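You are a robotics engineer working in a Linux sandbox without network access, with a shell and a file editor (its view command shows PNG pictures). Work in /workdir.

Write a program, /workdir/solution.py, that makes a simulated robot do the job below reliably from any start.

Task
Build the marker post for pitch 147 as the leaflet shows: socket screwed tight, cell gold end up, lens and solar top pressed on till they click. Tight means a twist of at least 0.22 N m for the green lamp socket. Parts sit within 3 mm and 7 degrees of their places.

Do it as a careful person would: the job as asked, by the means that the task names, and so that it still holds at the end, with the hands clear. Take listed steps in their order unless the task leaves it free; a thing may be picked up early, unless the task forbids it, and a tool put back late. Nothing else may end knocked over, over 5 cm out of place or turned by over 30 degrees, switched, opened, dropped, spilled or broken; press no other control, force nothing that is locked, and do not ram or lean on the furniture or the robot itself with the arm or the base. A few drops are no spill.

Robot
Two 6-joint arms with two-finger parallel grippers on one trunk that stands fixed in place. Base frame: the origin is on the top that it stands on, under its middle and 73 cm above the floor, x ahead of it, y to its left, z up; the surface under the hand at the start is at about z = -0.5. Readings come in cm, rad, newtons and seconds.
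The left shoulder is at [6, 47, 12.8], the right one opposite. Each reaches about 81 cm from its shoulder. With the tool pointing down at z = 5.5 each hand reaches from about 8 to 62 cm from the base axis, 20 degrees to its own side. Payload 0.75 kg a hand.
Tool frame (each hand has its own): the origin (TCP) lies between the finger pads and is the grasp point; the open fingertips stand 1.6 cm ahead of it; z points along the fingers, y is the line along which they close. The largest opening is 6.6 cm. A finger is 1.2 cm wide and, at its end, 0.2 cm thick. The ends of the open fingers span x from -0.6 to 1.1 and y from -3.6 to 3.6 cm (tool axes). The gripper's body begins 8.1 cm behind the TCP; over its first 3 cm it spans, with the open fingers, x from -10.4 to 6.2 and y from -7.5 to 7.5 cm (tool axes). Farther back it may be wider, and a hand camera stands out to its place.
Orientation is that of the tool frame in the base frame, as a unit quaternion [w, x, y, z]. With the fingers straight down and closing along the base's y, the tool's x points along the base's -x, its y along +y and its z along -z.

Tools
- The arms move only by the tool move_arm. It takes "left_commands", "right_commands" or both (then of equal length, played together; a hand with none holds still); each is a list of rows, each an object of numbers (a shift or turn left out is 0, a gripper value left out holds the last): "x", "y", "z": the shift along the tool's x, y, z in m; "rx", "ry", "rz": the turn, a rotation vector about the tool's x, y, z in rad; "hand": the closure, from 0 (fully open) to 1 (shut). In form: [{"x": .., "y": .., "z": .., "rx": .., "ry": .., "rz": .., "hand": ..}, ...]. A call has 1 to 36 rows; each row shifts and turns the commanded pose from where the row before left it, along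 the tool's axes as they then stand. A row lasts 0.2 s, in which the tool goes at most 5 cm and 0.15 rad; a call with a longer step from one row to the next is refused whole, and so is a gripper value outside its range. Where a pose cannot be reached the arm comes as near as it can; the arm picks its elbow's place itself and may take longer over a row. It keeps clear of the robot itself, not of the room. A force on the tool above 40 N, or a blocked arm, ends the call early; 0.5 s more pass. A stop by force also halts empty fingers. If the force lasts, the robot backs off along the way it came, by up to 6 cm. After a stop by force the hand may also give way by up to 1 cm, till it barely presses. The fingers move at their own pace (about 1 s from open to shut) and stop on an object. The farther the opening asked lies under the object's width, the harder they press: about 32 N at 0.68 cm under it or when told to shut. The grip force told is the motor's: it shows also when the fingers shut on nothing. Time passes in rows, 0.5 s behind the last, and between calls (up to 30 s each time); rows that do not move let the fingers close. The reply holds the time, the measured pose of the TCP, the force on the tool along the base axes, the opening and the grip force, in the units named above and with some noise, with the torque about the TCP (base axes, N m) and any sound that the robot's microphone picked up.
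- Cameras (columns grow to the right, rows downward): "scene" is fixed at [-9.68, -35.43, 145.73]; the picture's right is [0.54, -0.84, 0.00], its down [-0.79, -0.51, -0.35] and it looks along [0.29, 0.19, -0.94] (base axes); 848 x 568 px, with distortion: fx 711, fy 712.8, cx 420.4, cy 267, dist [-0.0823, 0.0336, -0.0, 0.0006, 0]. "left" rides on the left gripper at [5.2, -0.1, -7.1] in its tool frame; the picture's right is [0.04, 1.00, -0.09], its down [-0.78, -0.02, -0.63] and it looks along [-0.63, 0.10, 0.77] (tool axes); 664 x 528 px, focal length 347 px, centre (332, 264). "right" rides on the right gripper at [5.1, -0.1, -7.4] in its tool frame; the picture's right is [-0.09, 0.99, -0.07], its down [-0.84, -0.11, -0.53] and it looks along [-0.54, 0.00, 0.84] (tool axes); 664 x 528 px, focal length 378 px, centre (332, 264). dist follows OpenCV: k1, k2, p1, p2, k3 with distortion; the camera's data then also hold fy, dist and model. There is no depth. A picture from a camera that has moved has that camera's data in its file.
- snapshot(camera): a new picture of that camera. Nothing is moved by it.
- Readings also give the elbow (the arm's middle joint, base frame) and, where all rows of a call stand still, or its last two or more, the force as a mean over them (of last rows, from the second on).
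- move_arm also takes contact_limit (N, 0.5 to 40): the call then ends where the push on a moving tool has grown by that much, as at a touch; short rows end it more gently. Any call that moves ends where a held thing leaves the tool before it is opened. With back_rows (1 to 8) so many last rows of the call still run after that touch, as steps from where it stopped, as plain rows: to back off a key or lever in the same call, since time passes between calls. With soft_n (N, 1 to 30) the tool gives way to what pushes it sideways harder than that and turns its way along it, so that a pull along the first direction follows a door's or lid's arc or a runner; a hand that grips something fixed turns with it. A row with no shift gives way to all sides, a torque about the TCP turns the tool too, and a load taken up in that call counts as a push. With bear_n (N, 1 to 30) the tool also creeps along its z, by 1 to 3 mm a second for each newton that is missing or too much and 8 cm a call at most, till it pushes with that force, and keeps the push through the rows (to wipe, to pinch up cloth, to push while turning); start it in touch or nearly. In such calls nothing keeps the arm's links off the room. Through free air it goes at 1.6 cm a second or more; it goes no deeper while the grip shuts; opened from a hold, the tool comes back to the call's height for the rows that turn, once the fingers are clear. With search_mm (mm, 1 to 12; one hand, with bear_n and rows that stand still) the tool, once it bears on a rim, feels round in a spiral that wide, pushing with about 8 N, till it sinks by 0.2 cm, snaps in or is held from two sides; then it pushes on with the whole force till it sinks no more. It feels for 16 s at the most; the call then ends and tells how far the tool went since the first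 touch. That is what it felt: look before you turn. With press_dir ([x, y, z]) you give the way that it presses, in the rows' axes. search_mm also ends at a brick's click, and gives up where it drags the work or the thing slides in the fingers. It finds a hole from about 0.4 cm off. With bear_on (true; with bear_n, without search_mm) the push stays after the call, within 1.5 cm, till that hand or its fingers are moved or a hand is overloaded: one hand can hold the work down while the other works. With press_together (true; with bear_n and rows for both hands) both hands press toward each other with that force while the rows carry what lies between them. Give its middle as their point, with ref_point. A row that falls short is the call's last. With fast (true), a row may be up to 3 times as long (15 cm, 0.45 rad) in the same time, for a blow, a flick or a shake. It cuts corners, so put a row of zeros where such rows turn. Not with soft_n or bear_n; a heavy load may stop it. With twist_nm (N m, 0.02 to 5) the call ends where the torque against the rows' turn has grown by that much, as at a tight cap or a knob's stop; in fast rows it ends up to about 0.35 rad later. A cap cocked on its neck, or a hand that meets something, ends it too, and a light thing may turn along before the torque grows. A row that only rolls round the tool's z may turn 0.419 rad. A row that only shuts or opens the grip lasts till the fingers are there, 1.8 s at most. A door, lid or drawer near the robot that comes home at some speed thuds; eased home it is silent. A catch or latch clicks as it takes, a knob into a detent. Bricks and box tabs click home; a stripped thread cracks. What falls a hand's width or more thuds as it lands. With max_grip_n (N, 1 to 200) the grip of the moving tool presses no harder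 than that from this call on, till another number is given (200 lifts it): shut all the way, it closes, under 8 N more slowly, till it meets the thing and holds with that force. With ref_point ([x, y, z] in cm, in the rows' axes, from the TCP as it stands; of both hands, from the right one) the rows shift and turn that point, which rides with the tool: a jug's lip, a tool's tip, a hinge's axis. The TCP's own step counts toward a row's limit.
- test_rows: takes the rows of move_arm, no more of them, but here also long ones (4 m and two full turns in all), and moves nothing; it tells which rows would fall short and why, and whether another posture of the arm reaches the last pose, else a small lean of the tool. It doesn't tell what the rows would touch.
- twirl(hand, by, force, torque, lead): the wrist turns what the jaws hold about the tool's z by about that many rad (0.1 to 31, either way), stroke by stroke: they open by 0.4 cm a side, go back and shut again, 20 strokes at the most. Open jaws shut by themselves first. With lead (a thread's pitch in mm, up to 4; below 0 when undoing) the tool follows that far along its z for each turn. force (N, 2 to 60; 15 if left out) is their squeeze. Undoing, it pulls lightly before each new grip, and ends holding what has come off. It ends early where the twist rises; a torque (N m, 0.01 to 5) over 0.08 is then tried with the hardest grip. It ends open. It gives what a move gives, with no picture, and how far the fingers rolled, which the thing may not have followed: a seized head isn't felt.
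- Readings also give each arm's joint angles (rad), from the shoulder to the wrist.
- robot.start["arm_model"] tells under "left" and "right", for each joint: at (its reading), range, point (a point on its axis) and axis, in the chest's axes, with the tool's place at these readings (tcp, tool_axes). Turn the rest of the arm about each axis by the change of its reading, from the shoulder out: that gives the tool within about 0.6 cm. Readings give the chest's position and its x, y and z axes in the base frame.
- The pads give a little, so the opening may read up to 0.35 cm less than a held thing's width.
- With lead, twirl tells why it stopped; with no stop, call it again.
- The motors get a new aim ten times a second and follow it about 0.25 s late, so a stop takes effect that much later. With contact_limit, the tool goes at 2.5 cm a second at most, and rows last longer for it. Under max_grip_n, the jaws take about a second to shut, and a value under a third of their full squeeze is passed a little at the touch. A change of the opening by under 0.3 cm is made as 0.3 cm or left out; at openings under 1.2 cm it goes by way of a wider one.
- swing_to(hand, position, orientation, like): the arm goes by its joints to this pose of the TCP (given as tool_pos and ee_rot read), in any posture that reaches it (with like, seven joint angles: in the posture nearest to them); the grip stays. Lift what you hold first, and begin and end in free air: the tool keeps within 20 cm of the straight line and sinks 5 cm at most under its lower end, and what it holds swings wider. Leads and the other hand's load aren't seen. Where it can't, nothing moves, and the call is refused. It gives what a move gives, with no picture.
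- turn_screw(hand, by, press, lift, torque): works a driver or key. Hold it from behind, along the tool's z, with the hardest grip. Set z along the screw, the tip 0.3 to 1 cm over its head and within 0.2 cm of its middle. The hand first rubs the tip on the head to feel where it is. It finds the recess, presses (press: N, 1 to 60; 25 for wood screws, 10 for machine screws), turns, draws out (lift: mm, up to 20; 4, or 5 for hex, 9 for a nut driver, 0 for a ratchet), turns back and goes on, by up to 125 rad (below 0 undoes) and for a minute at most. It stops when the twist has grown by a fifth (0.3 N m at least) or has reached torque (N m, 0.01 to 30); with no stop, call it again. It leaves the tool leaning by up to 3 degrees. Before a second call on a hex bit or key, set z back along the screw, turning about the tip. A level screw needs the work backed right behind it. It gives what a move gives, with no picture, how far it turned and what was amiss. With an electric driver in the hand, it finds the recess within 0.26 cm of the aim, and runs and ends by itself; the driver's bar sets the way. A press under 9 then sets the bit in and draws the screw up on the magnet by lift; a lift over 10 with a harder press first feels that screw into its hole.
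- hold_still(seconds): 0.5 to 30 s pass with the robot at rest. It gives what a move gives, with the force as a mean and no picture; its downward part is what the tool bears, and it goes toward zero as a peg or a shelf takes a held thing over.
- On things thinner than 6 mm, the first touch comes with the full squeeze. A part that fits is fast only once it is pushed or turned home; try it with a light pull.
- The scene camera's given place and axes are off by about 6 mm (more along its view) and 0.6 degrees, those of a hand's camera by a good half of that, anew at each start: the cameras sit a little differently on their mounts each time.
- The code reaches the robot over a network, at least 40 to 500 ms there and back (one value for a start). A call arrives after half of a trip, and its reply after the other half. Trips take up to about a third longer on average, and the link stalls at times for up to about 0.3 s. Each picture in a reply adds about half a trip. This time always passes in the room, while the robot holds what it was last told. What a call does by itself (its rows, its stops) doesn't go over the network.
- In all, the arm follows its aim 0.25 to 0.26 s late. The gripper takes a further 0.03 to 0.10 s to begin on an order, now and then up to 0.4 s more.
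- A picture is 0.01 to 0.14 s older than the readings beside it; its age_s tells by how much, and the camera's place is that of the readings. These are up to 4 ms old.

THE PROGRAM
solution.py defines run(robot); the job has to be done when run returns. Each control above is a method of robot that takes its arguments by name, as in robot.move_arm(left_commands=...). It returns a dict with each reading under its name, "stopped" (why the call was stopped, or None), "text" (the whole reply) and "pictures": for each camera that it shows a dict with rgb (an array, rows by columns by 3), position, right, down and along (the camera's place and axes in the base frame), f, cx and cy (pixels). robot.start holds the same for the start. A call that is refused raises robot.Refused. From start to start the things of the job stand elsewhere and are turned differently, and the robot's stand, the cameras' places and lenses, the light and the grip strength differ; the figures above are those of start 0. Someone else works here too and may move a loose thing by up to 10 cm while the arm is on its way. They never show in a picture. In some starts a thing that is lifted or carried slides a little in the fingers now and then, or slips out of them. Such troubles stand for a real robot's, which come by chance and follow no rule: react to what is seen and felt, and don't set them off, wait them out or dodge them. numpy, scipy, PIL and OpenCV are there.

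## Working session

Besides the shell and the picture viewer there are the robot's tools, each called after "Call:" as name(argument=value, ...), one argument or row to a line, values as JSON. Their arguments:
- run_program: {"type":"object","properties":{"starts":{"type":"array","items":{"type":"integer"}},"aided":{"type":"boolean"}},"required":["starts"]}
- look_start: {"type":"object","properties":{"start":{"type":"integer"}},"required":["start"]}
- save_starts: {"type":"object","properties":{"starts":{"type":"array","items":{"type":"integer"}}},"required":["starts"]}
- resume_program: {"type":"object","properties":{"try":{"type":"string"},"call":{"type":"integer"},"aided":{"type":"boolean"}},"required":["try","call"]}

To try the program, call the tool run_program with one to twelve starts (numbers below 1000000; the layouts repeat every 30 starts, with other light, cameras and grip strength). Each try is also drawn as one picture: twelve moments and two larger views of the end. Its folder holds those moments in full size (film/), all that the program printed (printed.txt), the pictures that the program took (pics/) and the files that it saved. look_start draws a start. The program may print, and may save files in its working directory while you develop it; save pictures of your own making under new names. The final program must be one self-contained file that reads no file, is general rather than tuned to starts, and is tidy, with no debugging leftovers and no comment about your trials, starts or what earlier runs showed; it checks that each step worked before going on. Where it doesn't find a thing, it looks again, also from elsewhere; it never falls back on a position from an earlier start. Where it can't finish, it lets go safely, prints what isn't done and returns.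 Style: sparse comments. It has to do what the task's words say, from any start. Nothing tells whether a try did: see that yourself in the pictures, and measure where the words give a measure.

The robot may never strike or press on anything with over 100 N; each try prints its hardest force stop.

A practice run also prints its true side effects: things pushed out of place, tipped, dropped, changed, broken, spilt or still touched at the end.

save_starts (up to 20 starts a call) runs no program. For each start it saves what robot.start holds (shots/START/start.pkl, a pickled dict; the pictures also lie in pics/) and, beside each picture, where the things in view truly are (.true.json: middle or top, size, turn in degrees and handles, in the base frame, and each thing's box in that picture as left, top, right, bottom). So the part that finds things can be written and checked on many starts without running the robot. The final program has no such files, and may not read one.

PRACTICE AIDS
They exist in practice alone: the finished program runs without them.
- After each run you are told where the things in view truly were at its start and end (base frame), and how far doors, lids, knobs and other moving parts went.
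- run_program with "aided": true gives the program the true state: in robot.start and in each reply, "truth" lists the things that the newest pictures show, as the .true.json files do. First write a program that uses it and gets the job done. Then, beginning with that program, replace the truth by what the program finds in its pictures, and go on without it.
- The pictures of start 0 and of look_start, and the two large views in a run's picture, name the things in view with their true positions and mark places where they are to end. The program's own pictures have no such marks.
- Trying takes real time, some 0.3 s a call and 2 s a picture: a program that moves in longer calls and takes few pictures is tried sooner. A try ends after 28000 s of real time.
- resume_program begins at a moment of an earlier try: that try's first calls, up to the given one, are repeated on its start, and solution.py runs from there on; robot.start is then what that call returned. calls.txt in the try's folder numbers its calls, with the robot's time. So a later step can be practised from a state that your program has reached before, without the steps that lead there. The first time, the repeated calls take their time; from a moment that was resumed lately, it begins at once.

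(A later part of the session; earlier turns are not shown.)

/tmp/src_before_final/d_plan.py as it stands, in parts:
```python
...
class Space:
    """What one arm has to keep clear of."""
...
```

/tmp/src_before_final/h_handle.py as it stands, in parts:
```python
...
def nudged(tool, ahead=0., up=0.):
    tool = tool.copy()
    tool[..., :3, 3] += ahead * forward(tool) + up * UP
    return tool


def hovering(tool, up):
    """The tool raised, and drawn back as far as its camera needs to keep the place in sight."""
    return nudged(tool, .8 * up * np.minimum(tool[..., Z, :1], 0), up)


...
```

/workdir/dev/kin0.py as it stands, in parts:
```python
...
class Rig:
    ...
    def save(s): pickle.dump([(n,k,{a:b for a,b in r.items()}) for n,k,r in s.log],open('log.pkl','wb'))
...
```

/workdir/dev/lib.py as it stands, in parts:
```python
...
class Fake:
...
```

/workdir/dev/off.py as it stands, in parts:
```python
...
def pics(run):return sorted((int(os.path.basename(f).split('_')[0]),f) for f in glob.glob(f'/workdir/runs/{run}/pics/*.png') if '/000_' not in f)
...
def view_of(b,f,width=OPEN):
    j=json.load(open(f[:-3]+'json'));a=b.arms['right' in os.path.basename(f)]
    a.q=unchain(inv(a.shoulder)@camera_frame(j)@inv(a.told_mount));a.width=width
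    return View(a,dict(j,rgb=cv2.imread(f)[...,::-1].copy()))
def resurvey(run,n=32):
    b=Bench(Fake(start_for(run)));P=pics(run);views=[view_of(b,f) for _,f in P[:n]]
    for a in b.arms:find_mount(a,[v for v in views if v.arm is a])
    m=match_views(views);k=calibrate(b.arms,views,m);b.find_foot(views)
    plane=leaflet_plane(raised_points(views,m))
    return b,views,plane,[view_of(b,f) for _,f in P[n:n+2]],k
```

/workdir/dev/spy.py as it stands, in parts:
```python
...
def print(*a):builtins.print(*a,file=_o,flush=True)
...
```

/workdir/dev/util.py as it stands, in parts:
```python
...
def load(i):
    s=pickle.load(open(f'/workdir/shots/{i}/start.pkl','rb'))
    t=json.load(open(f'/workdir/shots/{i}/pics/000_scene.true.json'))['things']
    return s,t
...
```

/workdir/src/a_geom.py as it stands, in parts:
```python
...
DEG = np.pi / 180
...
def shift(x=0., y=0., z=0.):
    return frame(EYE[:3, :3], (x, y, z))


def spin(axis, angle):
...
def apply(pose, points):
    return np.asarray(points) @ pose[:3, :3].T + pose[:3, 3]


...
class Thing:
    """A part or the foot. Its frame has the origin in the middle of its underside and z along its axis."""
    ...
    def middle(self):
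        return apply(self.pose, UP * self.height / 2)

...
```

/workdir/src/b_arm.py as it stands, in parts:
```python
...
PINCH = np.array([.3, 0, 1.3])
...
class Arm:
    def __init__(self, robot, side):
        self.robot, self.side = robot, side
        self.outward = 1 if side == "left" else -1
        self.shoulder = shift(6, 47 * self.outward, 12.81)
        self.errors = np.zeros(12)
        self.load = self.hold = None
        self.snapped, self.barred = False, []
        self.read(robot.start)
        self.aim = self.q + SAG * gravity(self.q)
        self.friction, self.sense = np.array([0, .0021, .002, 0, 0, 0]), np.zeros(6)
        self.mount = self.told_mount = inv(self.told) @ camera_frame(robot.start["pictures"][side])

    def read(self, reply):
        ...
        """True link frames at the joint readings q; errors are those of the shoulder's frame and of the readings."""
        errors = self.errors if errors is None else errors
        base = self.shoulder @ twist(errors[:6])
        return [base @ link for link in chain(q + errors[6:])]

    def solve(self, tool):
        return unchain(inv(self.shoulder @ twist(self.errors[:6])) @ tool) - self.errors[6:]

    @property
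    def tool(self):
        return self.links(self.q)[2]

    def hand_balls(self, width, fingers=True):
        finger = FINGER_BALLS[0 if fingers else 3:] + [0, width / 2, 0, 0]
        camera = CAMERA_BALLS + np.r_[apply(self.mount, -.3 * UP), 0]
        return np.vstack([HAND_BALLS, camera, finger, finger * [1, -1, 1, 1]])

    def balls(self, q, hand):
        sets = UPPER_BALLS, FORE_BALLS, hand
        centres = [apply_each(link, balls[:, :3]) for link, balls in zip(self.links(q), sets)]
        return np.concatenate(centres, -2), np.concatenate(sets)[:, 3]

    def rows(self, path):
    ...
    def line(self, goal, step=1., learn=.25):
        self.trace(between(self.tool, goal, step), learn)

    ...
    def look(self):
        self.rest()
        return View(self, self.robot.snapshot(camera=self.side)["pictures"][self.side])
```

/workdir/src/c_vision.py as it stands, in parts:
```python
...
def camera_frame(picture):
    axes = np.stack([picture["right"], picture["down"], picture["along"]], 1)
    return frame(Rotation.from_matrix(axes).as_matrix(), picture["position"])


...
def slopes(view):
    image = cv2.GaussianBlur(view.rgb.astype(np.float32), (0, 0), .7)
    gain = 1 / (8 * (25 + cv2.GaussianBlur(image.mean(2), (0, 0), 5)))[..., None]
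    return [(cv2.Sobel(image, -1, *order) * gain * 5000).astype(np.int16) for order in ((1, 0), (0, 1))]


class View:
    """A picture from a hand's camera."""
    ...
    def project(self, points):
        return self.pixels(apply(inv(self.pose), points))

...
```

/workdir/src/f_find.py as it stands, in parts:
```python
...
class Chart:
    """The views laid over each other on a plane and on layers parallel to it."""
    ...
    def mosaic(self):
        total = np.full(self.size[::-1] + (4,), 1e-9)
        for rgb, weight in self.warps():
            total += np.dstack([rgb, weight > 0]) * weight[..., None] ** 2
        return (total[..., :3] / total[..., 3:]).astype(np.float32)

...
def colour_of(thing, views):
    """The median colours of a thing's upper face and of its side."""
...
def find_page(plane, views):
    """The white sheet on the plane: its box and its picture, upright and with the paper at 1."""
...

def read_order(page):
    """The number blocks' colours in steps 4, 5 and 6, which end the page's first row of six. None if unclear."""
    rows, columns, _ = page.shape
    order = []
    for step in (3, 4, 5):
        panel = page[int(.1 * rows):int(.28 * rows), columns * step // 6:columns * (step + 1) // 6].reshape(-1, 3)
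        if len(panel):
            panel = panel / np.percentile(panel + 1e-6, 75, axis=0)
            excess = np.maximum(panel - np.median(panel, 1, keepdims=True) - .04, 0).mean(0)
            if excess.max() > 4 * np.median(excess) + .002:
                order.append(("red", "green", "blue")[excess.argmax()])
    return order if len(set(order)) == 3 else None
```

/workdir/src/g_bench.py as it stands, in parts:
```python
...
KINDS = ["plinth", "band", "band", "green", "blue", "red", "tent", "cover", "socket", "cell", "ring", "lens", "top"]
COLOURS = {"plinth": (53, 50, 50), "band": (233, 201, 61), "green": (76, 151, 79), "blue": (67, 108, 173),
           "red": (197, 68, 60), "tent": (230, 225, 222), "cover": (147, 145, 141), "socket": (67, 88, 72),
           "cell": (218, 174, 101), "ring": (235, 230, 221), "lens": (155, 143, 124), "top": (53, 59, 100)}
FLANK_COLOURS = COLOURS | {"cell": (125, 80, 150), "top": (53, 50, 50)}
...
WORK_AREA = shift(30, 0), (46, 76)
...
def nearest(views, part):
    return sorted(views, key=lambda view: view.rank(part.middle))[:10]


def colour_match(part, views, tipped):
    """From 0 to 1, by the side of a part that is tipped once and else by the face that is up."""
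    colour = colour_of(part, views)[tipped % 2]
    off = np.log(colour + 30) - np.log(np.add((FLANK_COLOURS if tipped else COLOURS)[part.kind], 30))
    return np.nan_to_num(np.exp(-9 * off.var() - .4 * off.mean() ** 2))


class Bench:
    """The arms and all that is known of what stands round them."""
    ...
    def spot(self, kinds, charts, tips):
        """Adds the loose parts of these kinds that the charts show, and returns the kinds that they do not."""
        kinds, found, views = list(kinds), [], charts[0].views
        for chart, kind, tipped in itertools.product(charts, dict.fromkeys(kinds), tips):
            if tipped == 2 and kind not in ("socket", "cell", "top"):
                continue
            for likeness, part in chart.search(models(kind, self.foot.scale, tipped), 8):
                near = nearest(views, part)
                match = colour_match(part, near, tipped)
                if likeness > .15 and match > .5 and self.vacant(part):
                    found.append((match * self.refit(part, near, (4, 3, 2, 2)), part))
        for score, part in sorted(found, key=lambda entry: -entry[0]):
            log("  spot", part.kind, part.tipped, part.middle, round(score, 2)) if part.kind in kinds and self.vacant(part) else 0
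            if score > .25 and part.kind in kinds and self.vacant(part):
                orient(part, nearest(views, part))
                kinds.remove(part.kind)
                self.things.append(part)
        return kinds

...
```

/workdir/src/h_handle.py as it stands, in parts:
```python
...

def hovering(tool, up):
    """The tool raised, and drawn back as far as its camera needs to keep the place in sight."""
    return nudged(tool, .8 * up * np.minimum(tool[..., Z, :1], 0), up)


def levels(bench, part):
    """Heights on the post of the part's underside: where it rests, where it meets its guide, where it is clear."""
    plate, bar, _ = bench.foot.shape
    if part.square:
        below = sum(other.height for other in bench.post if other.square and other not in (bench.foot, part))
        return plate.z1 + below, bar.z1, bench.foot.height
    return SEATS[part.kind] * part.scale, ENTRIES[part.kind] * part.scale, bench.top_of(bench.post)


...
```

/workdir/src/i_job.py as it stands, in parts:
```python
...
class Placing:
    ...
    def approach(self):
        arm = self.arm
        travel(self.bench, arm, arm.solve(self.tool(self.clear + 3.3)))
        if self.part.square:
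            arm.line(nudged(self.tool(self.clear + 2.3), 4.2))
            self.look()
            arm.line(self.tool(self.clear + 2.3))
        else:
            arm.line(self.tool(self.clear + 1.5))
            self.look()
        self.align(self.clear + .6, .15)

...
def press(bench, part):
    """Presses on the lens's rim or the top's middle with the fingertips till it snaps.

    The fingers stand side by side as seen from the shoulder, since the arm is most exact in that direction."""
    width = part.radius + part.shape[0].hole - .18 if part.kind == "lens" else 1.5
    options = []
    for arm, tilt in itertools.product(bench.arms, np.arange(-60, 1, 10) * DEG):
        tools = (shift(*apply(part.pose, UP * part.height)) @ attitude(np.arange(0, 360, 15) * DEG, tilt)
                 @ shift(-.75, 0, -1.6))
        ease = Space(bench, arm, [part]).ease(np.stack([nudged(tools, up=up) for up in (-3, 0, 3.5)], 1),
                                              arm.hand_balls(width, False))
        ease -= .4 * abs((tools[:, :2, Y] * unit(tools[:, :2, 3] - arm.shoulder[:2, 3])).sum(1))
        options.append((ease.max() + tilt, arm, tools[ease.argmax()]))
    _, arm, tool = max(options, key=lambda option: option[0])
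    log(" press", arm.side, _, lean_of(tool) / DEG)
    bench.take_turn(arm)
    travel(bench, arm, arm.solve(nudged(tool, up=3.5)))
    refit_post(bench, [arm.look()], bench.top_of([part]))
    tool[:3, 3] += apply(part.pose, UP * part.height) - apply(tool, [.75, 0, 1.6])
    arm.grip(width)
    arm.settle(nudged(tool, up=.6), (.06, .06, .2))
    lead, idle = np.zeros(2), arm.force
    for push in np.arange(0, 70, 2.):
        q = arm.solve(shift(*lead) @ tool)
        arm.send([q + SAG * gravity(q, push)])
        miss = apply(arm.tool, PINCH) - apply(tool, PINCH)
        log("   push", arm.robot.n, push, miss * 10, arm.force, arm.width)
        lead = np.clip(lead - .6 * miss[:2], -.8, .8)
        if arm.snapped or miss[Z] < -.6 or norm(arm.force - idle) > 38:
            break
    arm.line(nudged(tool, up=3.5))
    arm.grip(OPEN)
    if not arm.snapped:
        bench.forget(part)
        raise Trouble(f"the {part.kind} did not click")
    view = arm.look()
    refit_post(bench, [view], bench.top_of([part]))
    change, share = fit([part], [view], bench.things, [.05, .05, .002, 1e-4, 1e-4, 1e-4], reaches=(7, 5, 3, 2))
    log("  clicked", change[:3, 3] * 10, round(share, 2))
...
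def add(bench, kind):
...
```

Call:
save_starts(
  starts=[340,341,342,343,344,345,346,347,348,349,350,351,352,353,354,355,356,357,358,359],
)

```text
shots/340: start.pkl, pics/000_scene.true.json, pics/000_right.true.json, pics/000_left.true.json
shots/341: start.pkl, pics/000_scene.true.json, pics/000_right.true.json, pics/000_left.true.json
shots/342: start.pkl, pics/000_scene.true.json, pics/000_right.true.json, pics/000_left.true.json
shots/343: start.pkl, pics/000_scene.true.json, pics/000_right.true.json, pics/000_left.true.json
shots/344: start.pkl, pics/000_scene.true.json, pics/000_right.true.json, pics/000_left.true.json
shots/345: start.pkl, pics/000_scene.true.json, pics/000_right.true.json, pics/000_left.true.json
shots/346: start.pkl, pics/000_scene.true.json, pics/000_right.true.json, pics/000_left.true.json
shots/347: start.pkl, pics/000_scene.true.json, pics/000_right.true.json, pics/000_left.true.json
shots/348: start.pkl, pics/000_scene.true.json, pics/000_right.true.json, pics/000_left.true.json
shots/349: start.pkl, pics/000_scene.true.json, pics/000_right.true.json, pics/000_left.true.json
shots/350: start.pkl, pics/000_scene.true.json, pics/000_right.true.json, pics/000_left.true.json
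shots/351: start.pkl, pics/000_scene.true.json, pics/000_right.true.json, pics/000_left.true.json
shots/352: start.pkl, pics/000_scene.true.json, pics/000_right.true.json, pics/000_left.true.json
shots/353: start.pkl, pics/000_scene.true.json, pics/000_right.true.json, pics/000_left.true.json
shots/354: start.pkl, pics/000_scene.true.json, pics/000_right.true.json, pics/000_left.true.json
shots/355: start.pkl, pics/000_scene.true.json, pics/000_right.true.json, pics/000_left.true.json
shots/356: start.pkl, pics/000_scene.true.json, pics/000_right.true.json, pics/000_left.true.json
shots/357: start.pkl, pics/000_scene.true.json, pics/000_right.true.json, pics/000_left.true.json
shots/358: start.pkl, pics/000_scene.true.json, pics/000_right.true.json, pics/000_left.true.json
shots/359: start.pkl, pics/000_scene.true.json, pics/000_right.true.json, pics/000_left.true.json
```

```bash
cd /workdir && cat > dev/cams.py <<'EOF'
from dev.off import *
S={}
for f in glob.glob('runs/02[1-4]*/state.pkl'):S[int(f.split('start')[1].split('/')[0])]=f
for f in glob.glob('shots/*/start.pkl'):S[int(f.split('/')[1])]=f
rows=[];names=[]
for n,f in sorted(S.items()):
    s=pickle.load(open(f,'rb'));s=s.get('start',s)
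    for side in('left','right'):
        a=Arm(Fake(s),side);p=s['pictures'][side];c=apply(inv(a.mount),PINCH);m=a.mount
        g=p['rgb'].astype(np.float32);hp=(g-cv2.GaussianBlur(g,(0,0),1.5))
        fin=View(a,p).free==0;fin=cv2.erode(fin.astype(np.uint8),np.ones((41,41)))>0
        rows.append([(np.arctan(264/p['f'])+np.arctan2(c[1],c[2]))/DEG,np.arctan2(c[0],c[2])/DEG,np.arctan2(-m[0,2],m[2,2])/DEG,p['f'],m[0,3],m[2,3],g.mean(),100*(g.max(2)>=254).mean(),np.median(abs(hp))]);names.append(f'{n}{side[0]}')
rows=np.array(rows);print(len(rows))
for i,k in enumerate('above_pinch side pitch f x z mean clip noise'.split()):
    o=np.argsort(rows[:,i]);print(k,np.percentile(rows[:,i],[0,2,10,50,90,98,100]).round(1),[names[j] for j in o[:5]],[names[j] for j in o[-5:]])
for n in('52207r','107722l','3426l'):print(n,rows[names.index(n)])
EOF
python3 dev/cams.py
```

```text
300
above_pinch [22.3 22.9 25.6 30.7 35.6 38.2 40.7] ['13l', '14l', '52207r', '4539r', '69r'] ['22r', '39l', '115r', '15l', '1r']
side [-7.  -6.4 -4.7 -0.4  3.8  6.   7.6] ['30001l', '343r', '115r', '323l', '15r'] ['30001r', '12l', '359r', '41104r', '2313r']
pitch [30.  30.4 30.9 35.  39.  39.8 40.2] ['314r', '108l', '307l', '105l', '102l'] ['34r', '33l', '28l', '14l', '4539r']
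f [321.6 323.2 329.4 361.7 399.7 407.7 408.5] ['2r', '347l', '15l', '5652l', '69l'] ['20r', '96619r', '359r', '358l', '115l']
x [4.4 4.5 4.6 5.1 5.5 5.7 5.7] ['345l', '359l', '35l', '341l', '5652l'] ['28l', '73r', '107l', '324r', '7r']
z [-7.5 -7.4 -7.4 -7.1 -6.9 -6.8 -6.8] ['317r', '107r', '324r', '326r', '307r'] ['99l', '29l', '332l', '331l', '2l']
mean [ 66.9  70.7  87.1 101.  114.6 125.4 134.1] ['341l', '75r', '17l', '75l', '322l'] ['333r', '338l', '358l', '102l', '305r']
clip [ 0.   0.   0.   0.   1.8  7.3 16.8] ['0l', '118825r', '1l', '96619r', '19l'] ['338l', '41104l', '2l', '358l', '31l']
noise [0.6 0.7 0.8 1.1 1.7 2.  2.2] ['23l', '95l', '5l', '357l', '4l'] ['324l', '21r', '311r', '102r', '129928l']
52207r [ 22.5    0.84  39.3  400.5    4.99  -7.34  83.88   0.     1.17]
107722l [ 34.13  -2.5   30.88 379.2    5.4   -7.36 125.39   4.54   0.88]
3426l [ 36.11  -2.01  32.29 347.1    5.31  -6.9  112.54   3.56   1.5 ]
```

```bash
cd /workdir && python3 - <<'EOF'
from dev.ed import *
import re,glob
sub('b',("""        self.mount = self.told_mount = inv(self.told) @ camera_frame(robot.start["pictures"][side])
""","""        picture = robot.start["pictures"][side]
        self.mount = self.told_mount = inv(self.told) @ camera_frame(picture)
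        self.half_field = np.arctan2(picture["cy"], picture["f"])
"""),("""    def hand_balls(self""",'''    @property
    def cramped(self):
        """From 0 to 1: how little the camera sees beyond the fingertips."""
        _, down, ahead = apply(inv(self.mount), PINCH)
        return np.interp(self.half_field + np.arctan2(down, ahead), (20 * DEG, 29 * DEG), (1, 0))

    def hand_balls(self'''))
p=glob.glob('src/h_*')[0];s=open(p).read();s=s.replace('hovering(','hovering(arm, ');open(p,'w').write(s)
sub('h',("nudged(tool, .8 * up * np.minimum(tool[..., Z, :1], 0), up)\n",'''nudged(tool, (.8 + .6 * arm.cramped) * up * np.minimum(tool[..., Z, :1], 0), up)


def lookout(arm, part):
    """How far ahead of the post's top and above it a part is held, so that the camera sees both."""
    return (4.2, 2.3) if part.square else (-4 * arm.cramped, 1.5)
'''),
("""    if part.square:
        way.append(nudged(seated, 4.2, clear - seat + 2.3))
""","""    way.append(nudged(nudged(seated, up=clear - seat), *lookout(arm, part)))
"""))
sub('i',("""        if self.part.square:
            arm.line(nudged(self.tool(self.clear + 2.3), 4.2))
            self.look()
            arm.line(self.tool(self.clear + 2.3))
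        else:
            arm.line(self.tool(self.clear + 1.5))
            self.look()
""","""        ahead, up = lookout(arm, self.part)
        arm.line(nudged(self.tool(self.clear + up), ahead))
        self.look()
        if ahead:
            arm.line(self.tool(self.clear + up))
"""),
("""        ease = Space(bench, arm, [part]).ease(np.stack([nudged(tools, up=up) for up in (-3, 0, 3.5)], 1),
                                              arm.hand_balls(width, False))
""","""        ways = np.stack([nudged(tools, up=-3), tools, nudged(tools, -3 * arm.cramped, 3.5)], 1)
        ease = Space(bench, arm, [part]).ease(ways, arm.hand_balls(width, False))
"""),
("arm.solve(nudged(tool, up=3.5))","arm.solve(nudged(tool, -3 * arm.cramped, 3.5))"),
("arm.line(nudged(tool, up=3.5))","arm.line(nudged(tool, -3 * arm.cramped, 3.5))"))
put('read_order','''
def read_order(page):
    """The number blocks' colours in steps 4, 5 and 6, which end the page's first row of six. None if unclear."""
    rows, columns, _ = page.shape
    if min(rows, columns) < 50:
        return None
    leads = []
    for step in (3, 4, 5):
        panel = page[int(.1 * rows):int(.28 * rows), columns * step // 6:columns * (step + 1) // 6]
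        tints = np.log(panel.reshape(-1, 3) + .1)
        tints -= np.percentile(tints, 75, axis=0)
        leads.append(np.percentile(tints - np.median(tints, 1, keepdims=True), 96, axis=0))
    _, second, first = np.sort(leads, 0)
    log("  leads", first, second)
    steps = np.argmax(leads, 0)
    if len(set(steps)) < 3 or (first - second).min() < .05:
        return None
    return [("red", "green", "blue")[channel] for channel in np.argsort(steps)]
''')
EOF
./mkfinal; tail -c 200 src/f_find.py | cat -A | tail -4
cat > dev/t_survey.py <<'EOF'
from dev.off import *
import dev.lib as L
cv2.setNumThreads(1)
for run in sys.argv[1:]:
    run=run.split('/')[1];out=[]
    L.log=lambda *a:out.append(a)
    b,views,plane,close,k=resurvey(run)
    sheet,page=find_page(plane,views+close);o=read_order(page);n=int(run.split('start')[1])%30
    ok=o==(['red','blue','green'] if n in(10,16,17,19,25,26,28) else ['green','blue','red'])
    np.save(f'/tmp/mos_{run}.npy',Chart(views+close,plane,(45,30),.1).mosaic().astype(np.uint8))
    lead=out[-1]
    miss=b.spot(KINDS,[Chart(views,*WORK_AREA)],[0])
    sc=sorted((a[4],a[1]) for a in out if a[0]=='  spot')[:2];cm=min((round(colour_match(t,nearest(views,t),0),2),t.kind) for t in b.things[1:])
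    print(run,ok,'margin %.2f'%(lead[1]-lead[2]).min(),'half %.1f %.1f'%tuple(sheet.half[:2]),k,miss,'score',*sc[0],'colour',*cm,flush=True)
    slopes.cache_clear()
EOF
export OMP_NUM_THREADS=1 OPENBLAS_NUM_THREADS=1; ls -d runs/028_* runs/025_* runs/024_* runs/023_* | timeout 570 xargs -n 5 -P 2 python3 dev/t_survey.py > /tmp/sv.txt 2>&1; wc -l /tmp/sv.txt; grep -v True /tmp/sv.txt | head; sort -k4 -n /tmp/sv.txt | head -4; sort -k11 -n /tmp/sv.txt | head -4;  sort -k14 -n /tmp/sv.txt | head -4; awk '{printf "%.2f ", $6/$7}' /tmp/sv.txt; grep 107722 /tmp/sv.txt
```

```text
1727 lines
        return None$
    return [("red", "green", "blue")[channel] for channel in np.argsort(steps)]$
$
$
21 /tmp/sv.txt
024_start112 True margin 0.23 half 20.2 14.5 4599 [] score 0.45 top colour 0.82 band
023_start107 True margin 0.24 half 21.6 15.5 3772 [] score 0.38 top colour 0.93 green
024_start113 True margin 0.24 half 20.2 14.5 3943 [] score 0.41 socket colour 0.93 band
024_start118 True margin 0.25 half 21.9 15.6 3832 [] score 0.34 top colour 0.94 top
024_start118 True margin 0.25 half 21.9 15.6 3832 [] score 0.34 top colour 0.94 top
024_start108 True margin 0.27 half 20.8 14.8 5458 [] score 0.36 lens colour 0.91 band
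023_start94 True margin 0.28 half 19.9 14.2 3234 [] score 0.37 lens colour 0.87 band
023_start103 True margin 0.26 half 20.1 14.4 6170 [] score 0.38 top colour 0.92 plinth
023_start104 True margin 0.30 half 21.2 15.2 6661 [] score 0.4 band colour 0.59 band
024_start112 True margin 0.23 half 20.2 14.5 4599 [] score 0.45 top colour 0.82 band
023_start94 True margin 0.28 half 19.9 14.2 3234 [] score 0.37 lens colour 0.87 band
025_start10104 True margin 0.27 half 20.4 14.5 9074 [] score 0.42 top colour 0.87 band
1.39 1.40 1.40 1.40 1.41 1.39 1.40 1.41 1.39 1.40 1.41 1.39 1.39 1.39 1.40 1.39 1.40 1.40 1.39 1.40 1.41 
```

```bash
cd /workdir && export OMP_NUM_THREADS=1 OPENBLAS_NUM_THREADS=1; ls -d runs/028_* runs/025_* runs/021_* | while read d; do grep -q "${d#runs/} " /tmp/sv.txt || echo $d; done | sort -r | xargs -n 3 -P 2 python3 dev/t_survey.py >> /tmp/sv.txt 2>&1; wc -l /tmp/sv.txt; grep -v True /tmp/sv.txt | head;  grep -v '\[\]' /tmp/sv.txt | head; echo; sort -k4 -n /tmp/sv.txt | head -2; sort -k11 -n /tmp/sv.txt | head -3;  sort -k14 -n /tmp/sv.txt | head -5; awk '{printf "%.2f\n", $6/$7}' /tmp/sv.txt | sort | uniq -c | tr '\n' ' '; grep 107722 /tmp/sv.txt
```

```text
Still running in the background as job /tmp/bash_jobs.1000/9b54a15c12df (pid 17437).
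```

```bash
cat /tmp/bash_jobs.1000/9b54a15c12df/stdout | cut -c1-200
```

```text
50 /tmp/sv.txt

021_start11 True margin 0.18 half 21.5 15.3 12649 [] score 0.4 top colour 0.92 band
021_start24 True margin 0.23 half 20.4 14.5 7270 [] score 0.34 top colour 0.88 band
021_start24 True margin 0.23 half 20.4 14.5 7270 [] score 0.34 top colour 0.88 band
021_start3 True margin 0.23 half 20.7 14.8 4769 [] score 0.34 top colour 0.98 blue
024_start118 True margin 0.25 half 21.9 15.6 3832 [] score 0.34 top colour 0.94 top
028_start85516 True margin 0.32 half 21.6 15.4 7620 [] score 0.36 band colour 0.53 band
025_start6765 True margin 0.33 half 21.9 15.6 8136 [] score 0.34 band colour 0.57 band
023_start104 True margin 0.30 half 21.2 15.2 6661 [] score 0.4 band colour 0.59 band
028_start107722 True margin 0.28 half 20.2 14.5 9174 [] score 0.35 band colour 0.6 band
025_start8991 True margin 0.28 half 21.4 15.3 8137 [] score 0.41 top colour 0.78 band
     13 1.39      31 1.40       6 1.41 028_start107722 True margin 0.28 half 20.2 14.5 9174 [] score 0.35 band colour 0.6 band
```

```bash
cd /workdir && cat > /tmp/t.py <<'EOF'
from dev.off import *
cv2.setNumThreads(1)
for run in sys.argv[1:]:
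    b,views,plane,close,k=resurvey(run)
    b.spot(KINDS,[Chart(views,*WORK_AREA)],[0]);ims=[]
    for t in b.things:
        if t.kind=='band':
            near=nearest(views,t);print(run,t.middle.round(1),round(colour_match(t,near,0),2),*colour_of(t,near),'tent',colour_of([x for x in b.things if x.kind=='tent'][0],near)[0])
            for v in near[:2]:
                u=v.project(t.middle);ims.append(cv2.resize(cv2.getRectSubPix(v.rgb,(90,90),tuple(map(float,u))),(120,120))[...,::-1])
    cv2.imwrite(f'/tmp/b_{run}.png',np.hstack(ims));slopes.cache_clear()
EOF
export OMP_NUM_THREADS=1 OPENBLAS_NUM_THREADS=1; echo 028_start85516 025_start6765 023_start104 028_start107722 | xargs -n 2 -P 2 python3 /tmp/t.py
```

```text
028_start85516 [ 29.5 -44.3   0.6] 0.85 [254.  228.   45.5] [98. 71. 11.] tent [254.  248.5 235. ]
028_start85516 [44.4  2.9  0.6] 0.53 [254. 218.  26.] [179.  133.5  21.5] tent [246. 238. 230.]
025_start6765 [17.8 35.8  0.6] 0.63 [237. 193.  26.] [151.5 111.    9.5] tent [225.5 211.5 191.5]
025_start6765 [ 45.8 -24.8   0.6] 0.57 [252. 203.  26.] [169.  131.   18.5] tent [231. 218. 195.]
023_start104 [ 41.3 -50.1   0.6] 0.98 [250. 232.  64.] [142. 114.  15.] tent [254. 254. 232.]
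023_start104 [29.6 35.7  0.6] 0.59 [236. 199.  25.] [153.  124.5  15. ] tent [251.5 248.5 224. ]
028_start107722 [ 3.5 22.4  0.6] 0.99 [255.  225.   64.5] [148.  90.  21.] tent [255.  239.5 204.5]
028_start107722 [21.1 50.6  0.6] 0.6 [255. 191.  27.] [153.   99.5  15.5] tent [255.  246.  214.5]
```

```bash
cd /workdir && cat > /tmp/t.py <<'EOF'
from dev.off import *
C={}
for f in sorted(glob.glob('runs/02[1-4]*/state.pkl')):
    run=f.split('/')[1];S=pickle.load(open(f,'rb'));b=Bench(Fake(S['start']))
    for a,(e,M) in zip(b.arms,S['arms']):a.errors,a.mount=e,M
    views=[view_of(b,p) for _,p in pics(run)[:32]]
    for k,p,_,_ in S['state'][min(S['state'])]['things'][1:]:
        t=Thing(k,p,S['scale']);C.setdefault(k,[]).append(colour_of(t,nearest(views,t)))
pickle.dump(C,open('/tmp/C.pkl','wb'))
def m(c,r):
    off=np.log(c+30)-np.log(np.add(r,30));return np.exp(-9*off.var(1)-.4*off.mean(1)**2)
for k,c in C.items():
    c=np.array(c);print(k,'face',np.sort(m(c[:,0],COLOURS[k]))[:3],'side',np.sort(m(c[:,1],FLANK_COLOURS[k]))[:3])
c=np.array(C['band']);print(np.percentile(c[:,0,2],[0,5,25,50,75,95,100]))
for r in((240,205,45),(240,205,50)):print(np.sort(m(np.vstack([c[:,0],(254,218,26)]),r))[:4],np.sort(m(c[:,1],r))[:3])
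EOF
python3 /tmp/t.py
```

```text
blue face [0.94 0.95 0.95] side [0.49 0.52 0.62]
ring face [0.98 0.99 0.99] side [0.59 0.63 0.65]
tent face [0.97 0.98 0.98] side [0.74 0.74 0.77]
plinth face [0.92 0.92 0.94] side [0.8  0.81 0.83]
band face [0.62 0.8  0.82] side [0.56 0.62 0.63]
green face [0.92 0.93 0.93] side [0.68 0.69 0.7 ]
cover face [0.96 0.97 0.97] side [0.67 0.69 0.72]
cell face [0.86 0.93 0.94] side [0.7  0.73 0.73]
red face [0.91 0.92 0.93] side [0.75 0.75 0.75]
lens face [0.93 0.96 0.97] side [0.92 0.93 0.94]
socket face [0.95 0.96 0.96] side [0.72 0.73 0.74]
top face [0.83 0.91 0.95] side [0.8  0.84 0.84]
[ 26.    39.42  50.    57.75  70.62  87.05 104.  ]
[0.54 0.57 0.64 0.66] [0.41 0.41 0.44]
[0.62 0.65 0.71 0.72] [0.46 0.48 0.49]
```

```bash
cd /workdir && python3 - <<'EOF'
from dev.ed import *
sub('g',('(233, 201, 61)','(236, 203, 55)'),('match > .5 and','match > .4 and'))
EOF
./mkfinal; cat > /tmp/t.py <<'EOF'
from dev.off import *
import dev.lib as L
plane=shift(z=12)@spin(X,60*DEG)
for gain in (.5,1,1.15,1.3,1.5,(1.3,1.1,.9),(.9,1.1,1.35)):
    bad=[];wrong=0
    for f in sorted(glob.glob('/tmp/mos_*.npy')):
        im=np.minimum(np.load(f)*np.float32(gain),255).astype(np.float32);Chart.mosaic=lambda s:im.copy()
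        sheet,page=find_page(shift(z=1)@plane,[]);o=read_order(page);n=int(f[:-4].split('start')[1])
        ok=o==(['red','blue','green'] if n%30 in(10,16,17,19,25,26,28) else ['green','blue','red'])
        wrong+=bool(o and not ok)
        if not ok or sheet.half[0]>23:bad.append((n,ok,*sheet.half[:2].round().astype(int).tolist()))
    print(gain,len(bad),wrong,bad[:6])
EOF
python3 /tmp/t.py
```

```text
1727 lines
0.5 0 0 []
1 0 0 []
1.15 0 0 []
1.3 2 0 [(107, True, 23, 14), (110, True, 24, 16)]
1.5 3 0 [(107, False, 26, 14), (110, False, 28, 18), (129928, True, 23, 16)]
(1.3, 1.1, 0.9) 0 0 []
(0.9, 1.1, 1.35) 1 0 [(110, True, 23, 16)]
```

```bash
cd /workdir && cp solution.py /tmp/final_v3.py && cat >> dev/cams.py <<'EOF'
print('---')
use=[i for i,n in enumerate(names) if 300<=int(n[:-1])<360]
for i,k in((0,'above'),(4,'x'),(6,'mean'),(8,'noise')):
    o=sorted(use,key=lambda j:rows[j,i]);print(k,[(names[j],round(float(rows[j,i]),1)) for j in o[:3]+o[-2:]])
print(sorted((round(float(max(rows[j,0],rows[j+1,0])),1),names[j]) for j in use[::2])[:3])
EOF
python3 dev/cams.py | sed -n '/---/,$p'
```

```text
---
above [('348l', 22.9), ('340r', 23.4), ('314l', 23.6), ('320r', 38.1), ('354l', 38.2)]
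x [('345l', 4.4), ('359l', 4.4), ('341l', 4.4), ('301r', 5.7), ('324r', 5.7)]
mean [('341l', 66.9), ('322l', 70.5), ('323l', 70.6), ('358l', 131.2), ('305r', 134.1)]
noise [('357l', 0.7), ('323l', 0.8), ('321r', 0.8), ('324l', 2.0), ('311r', 2.0)]
[(26.2, '339l'), (27.1, '351l'), (27.2, '308l')]
```

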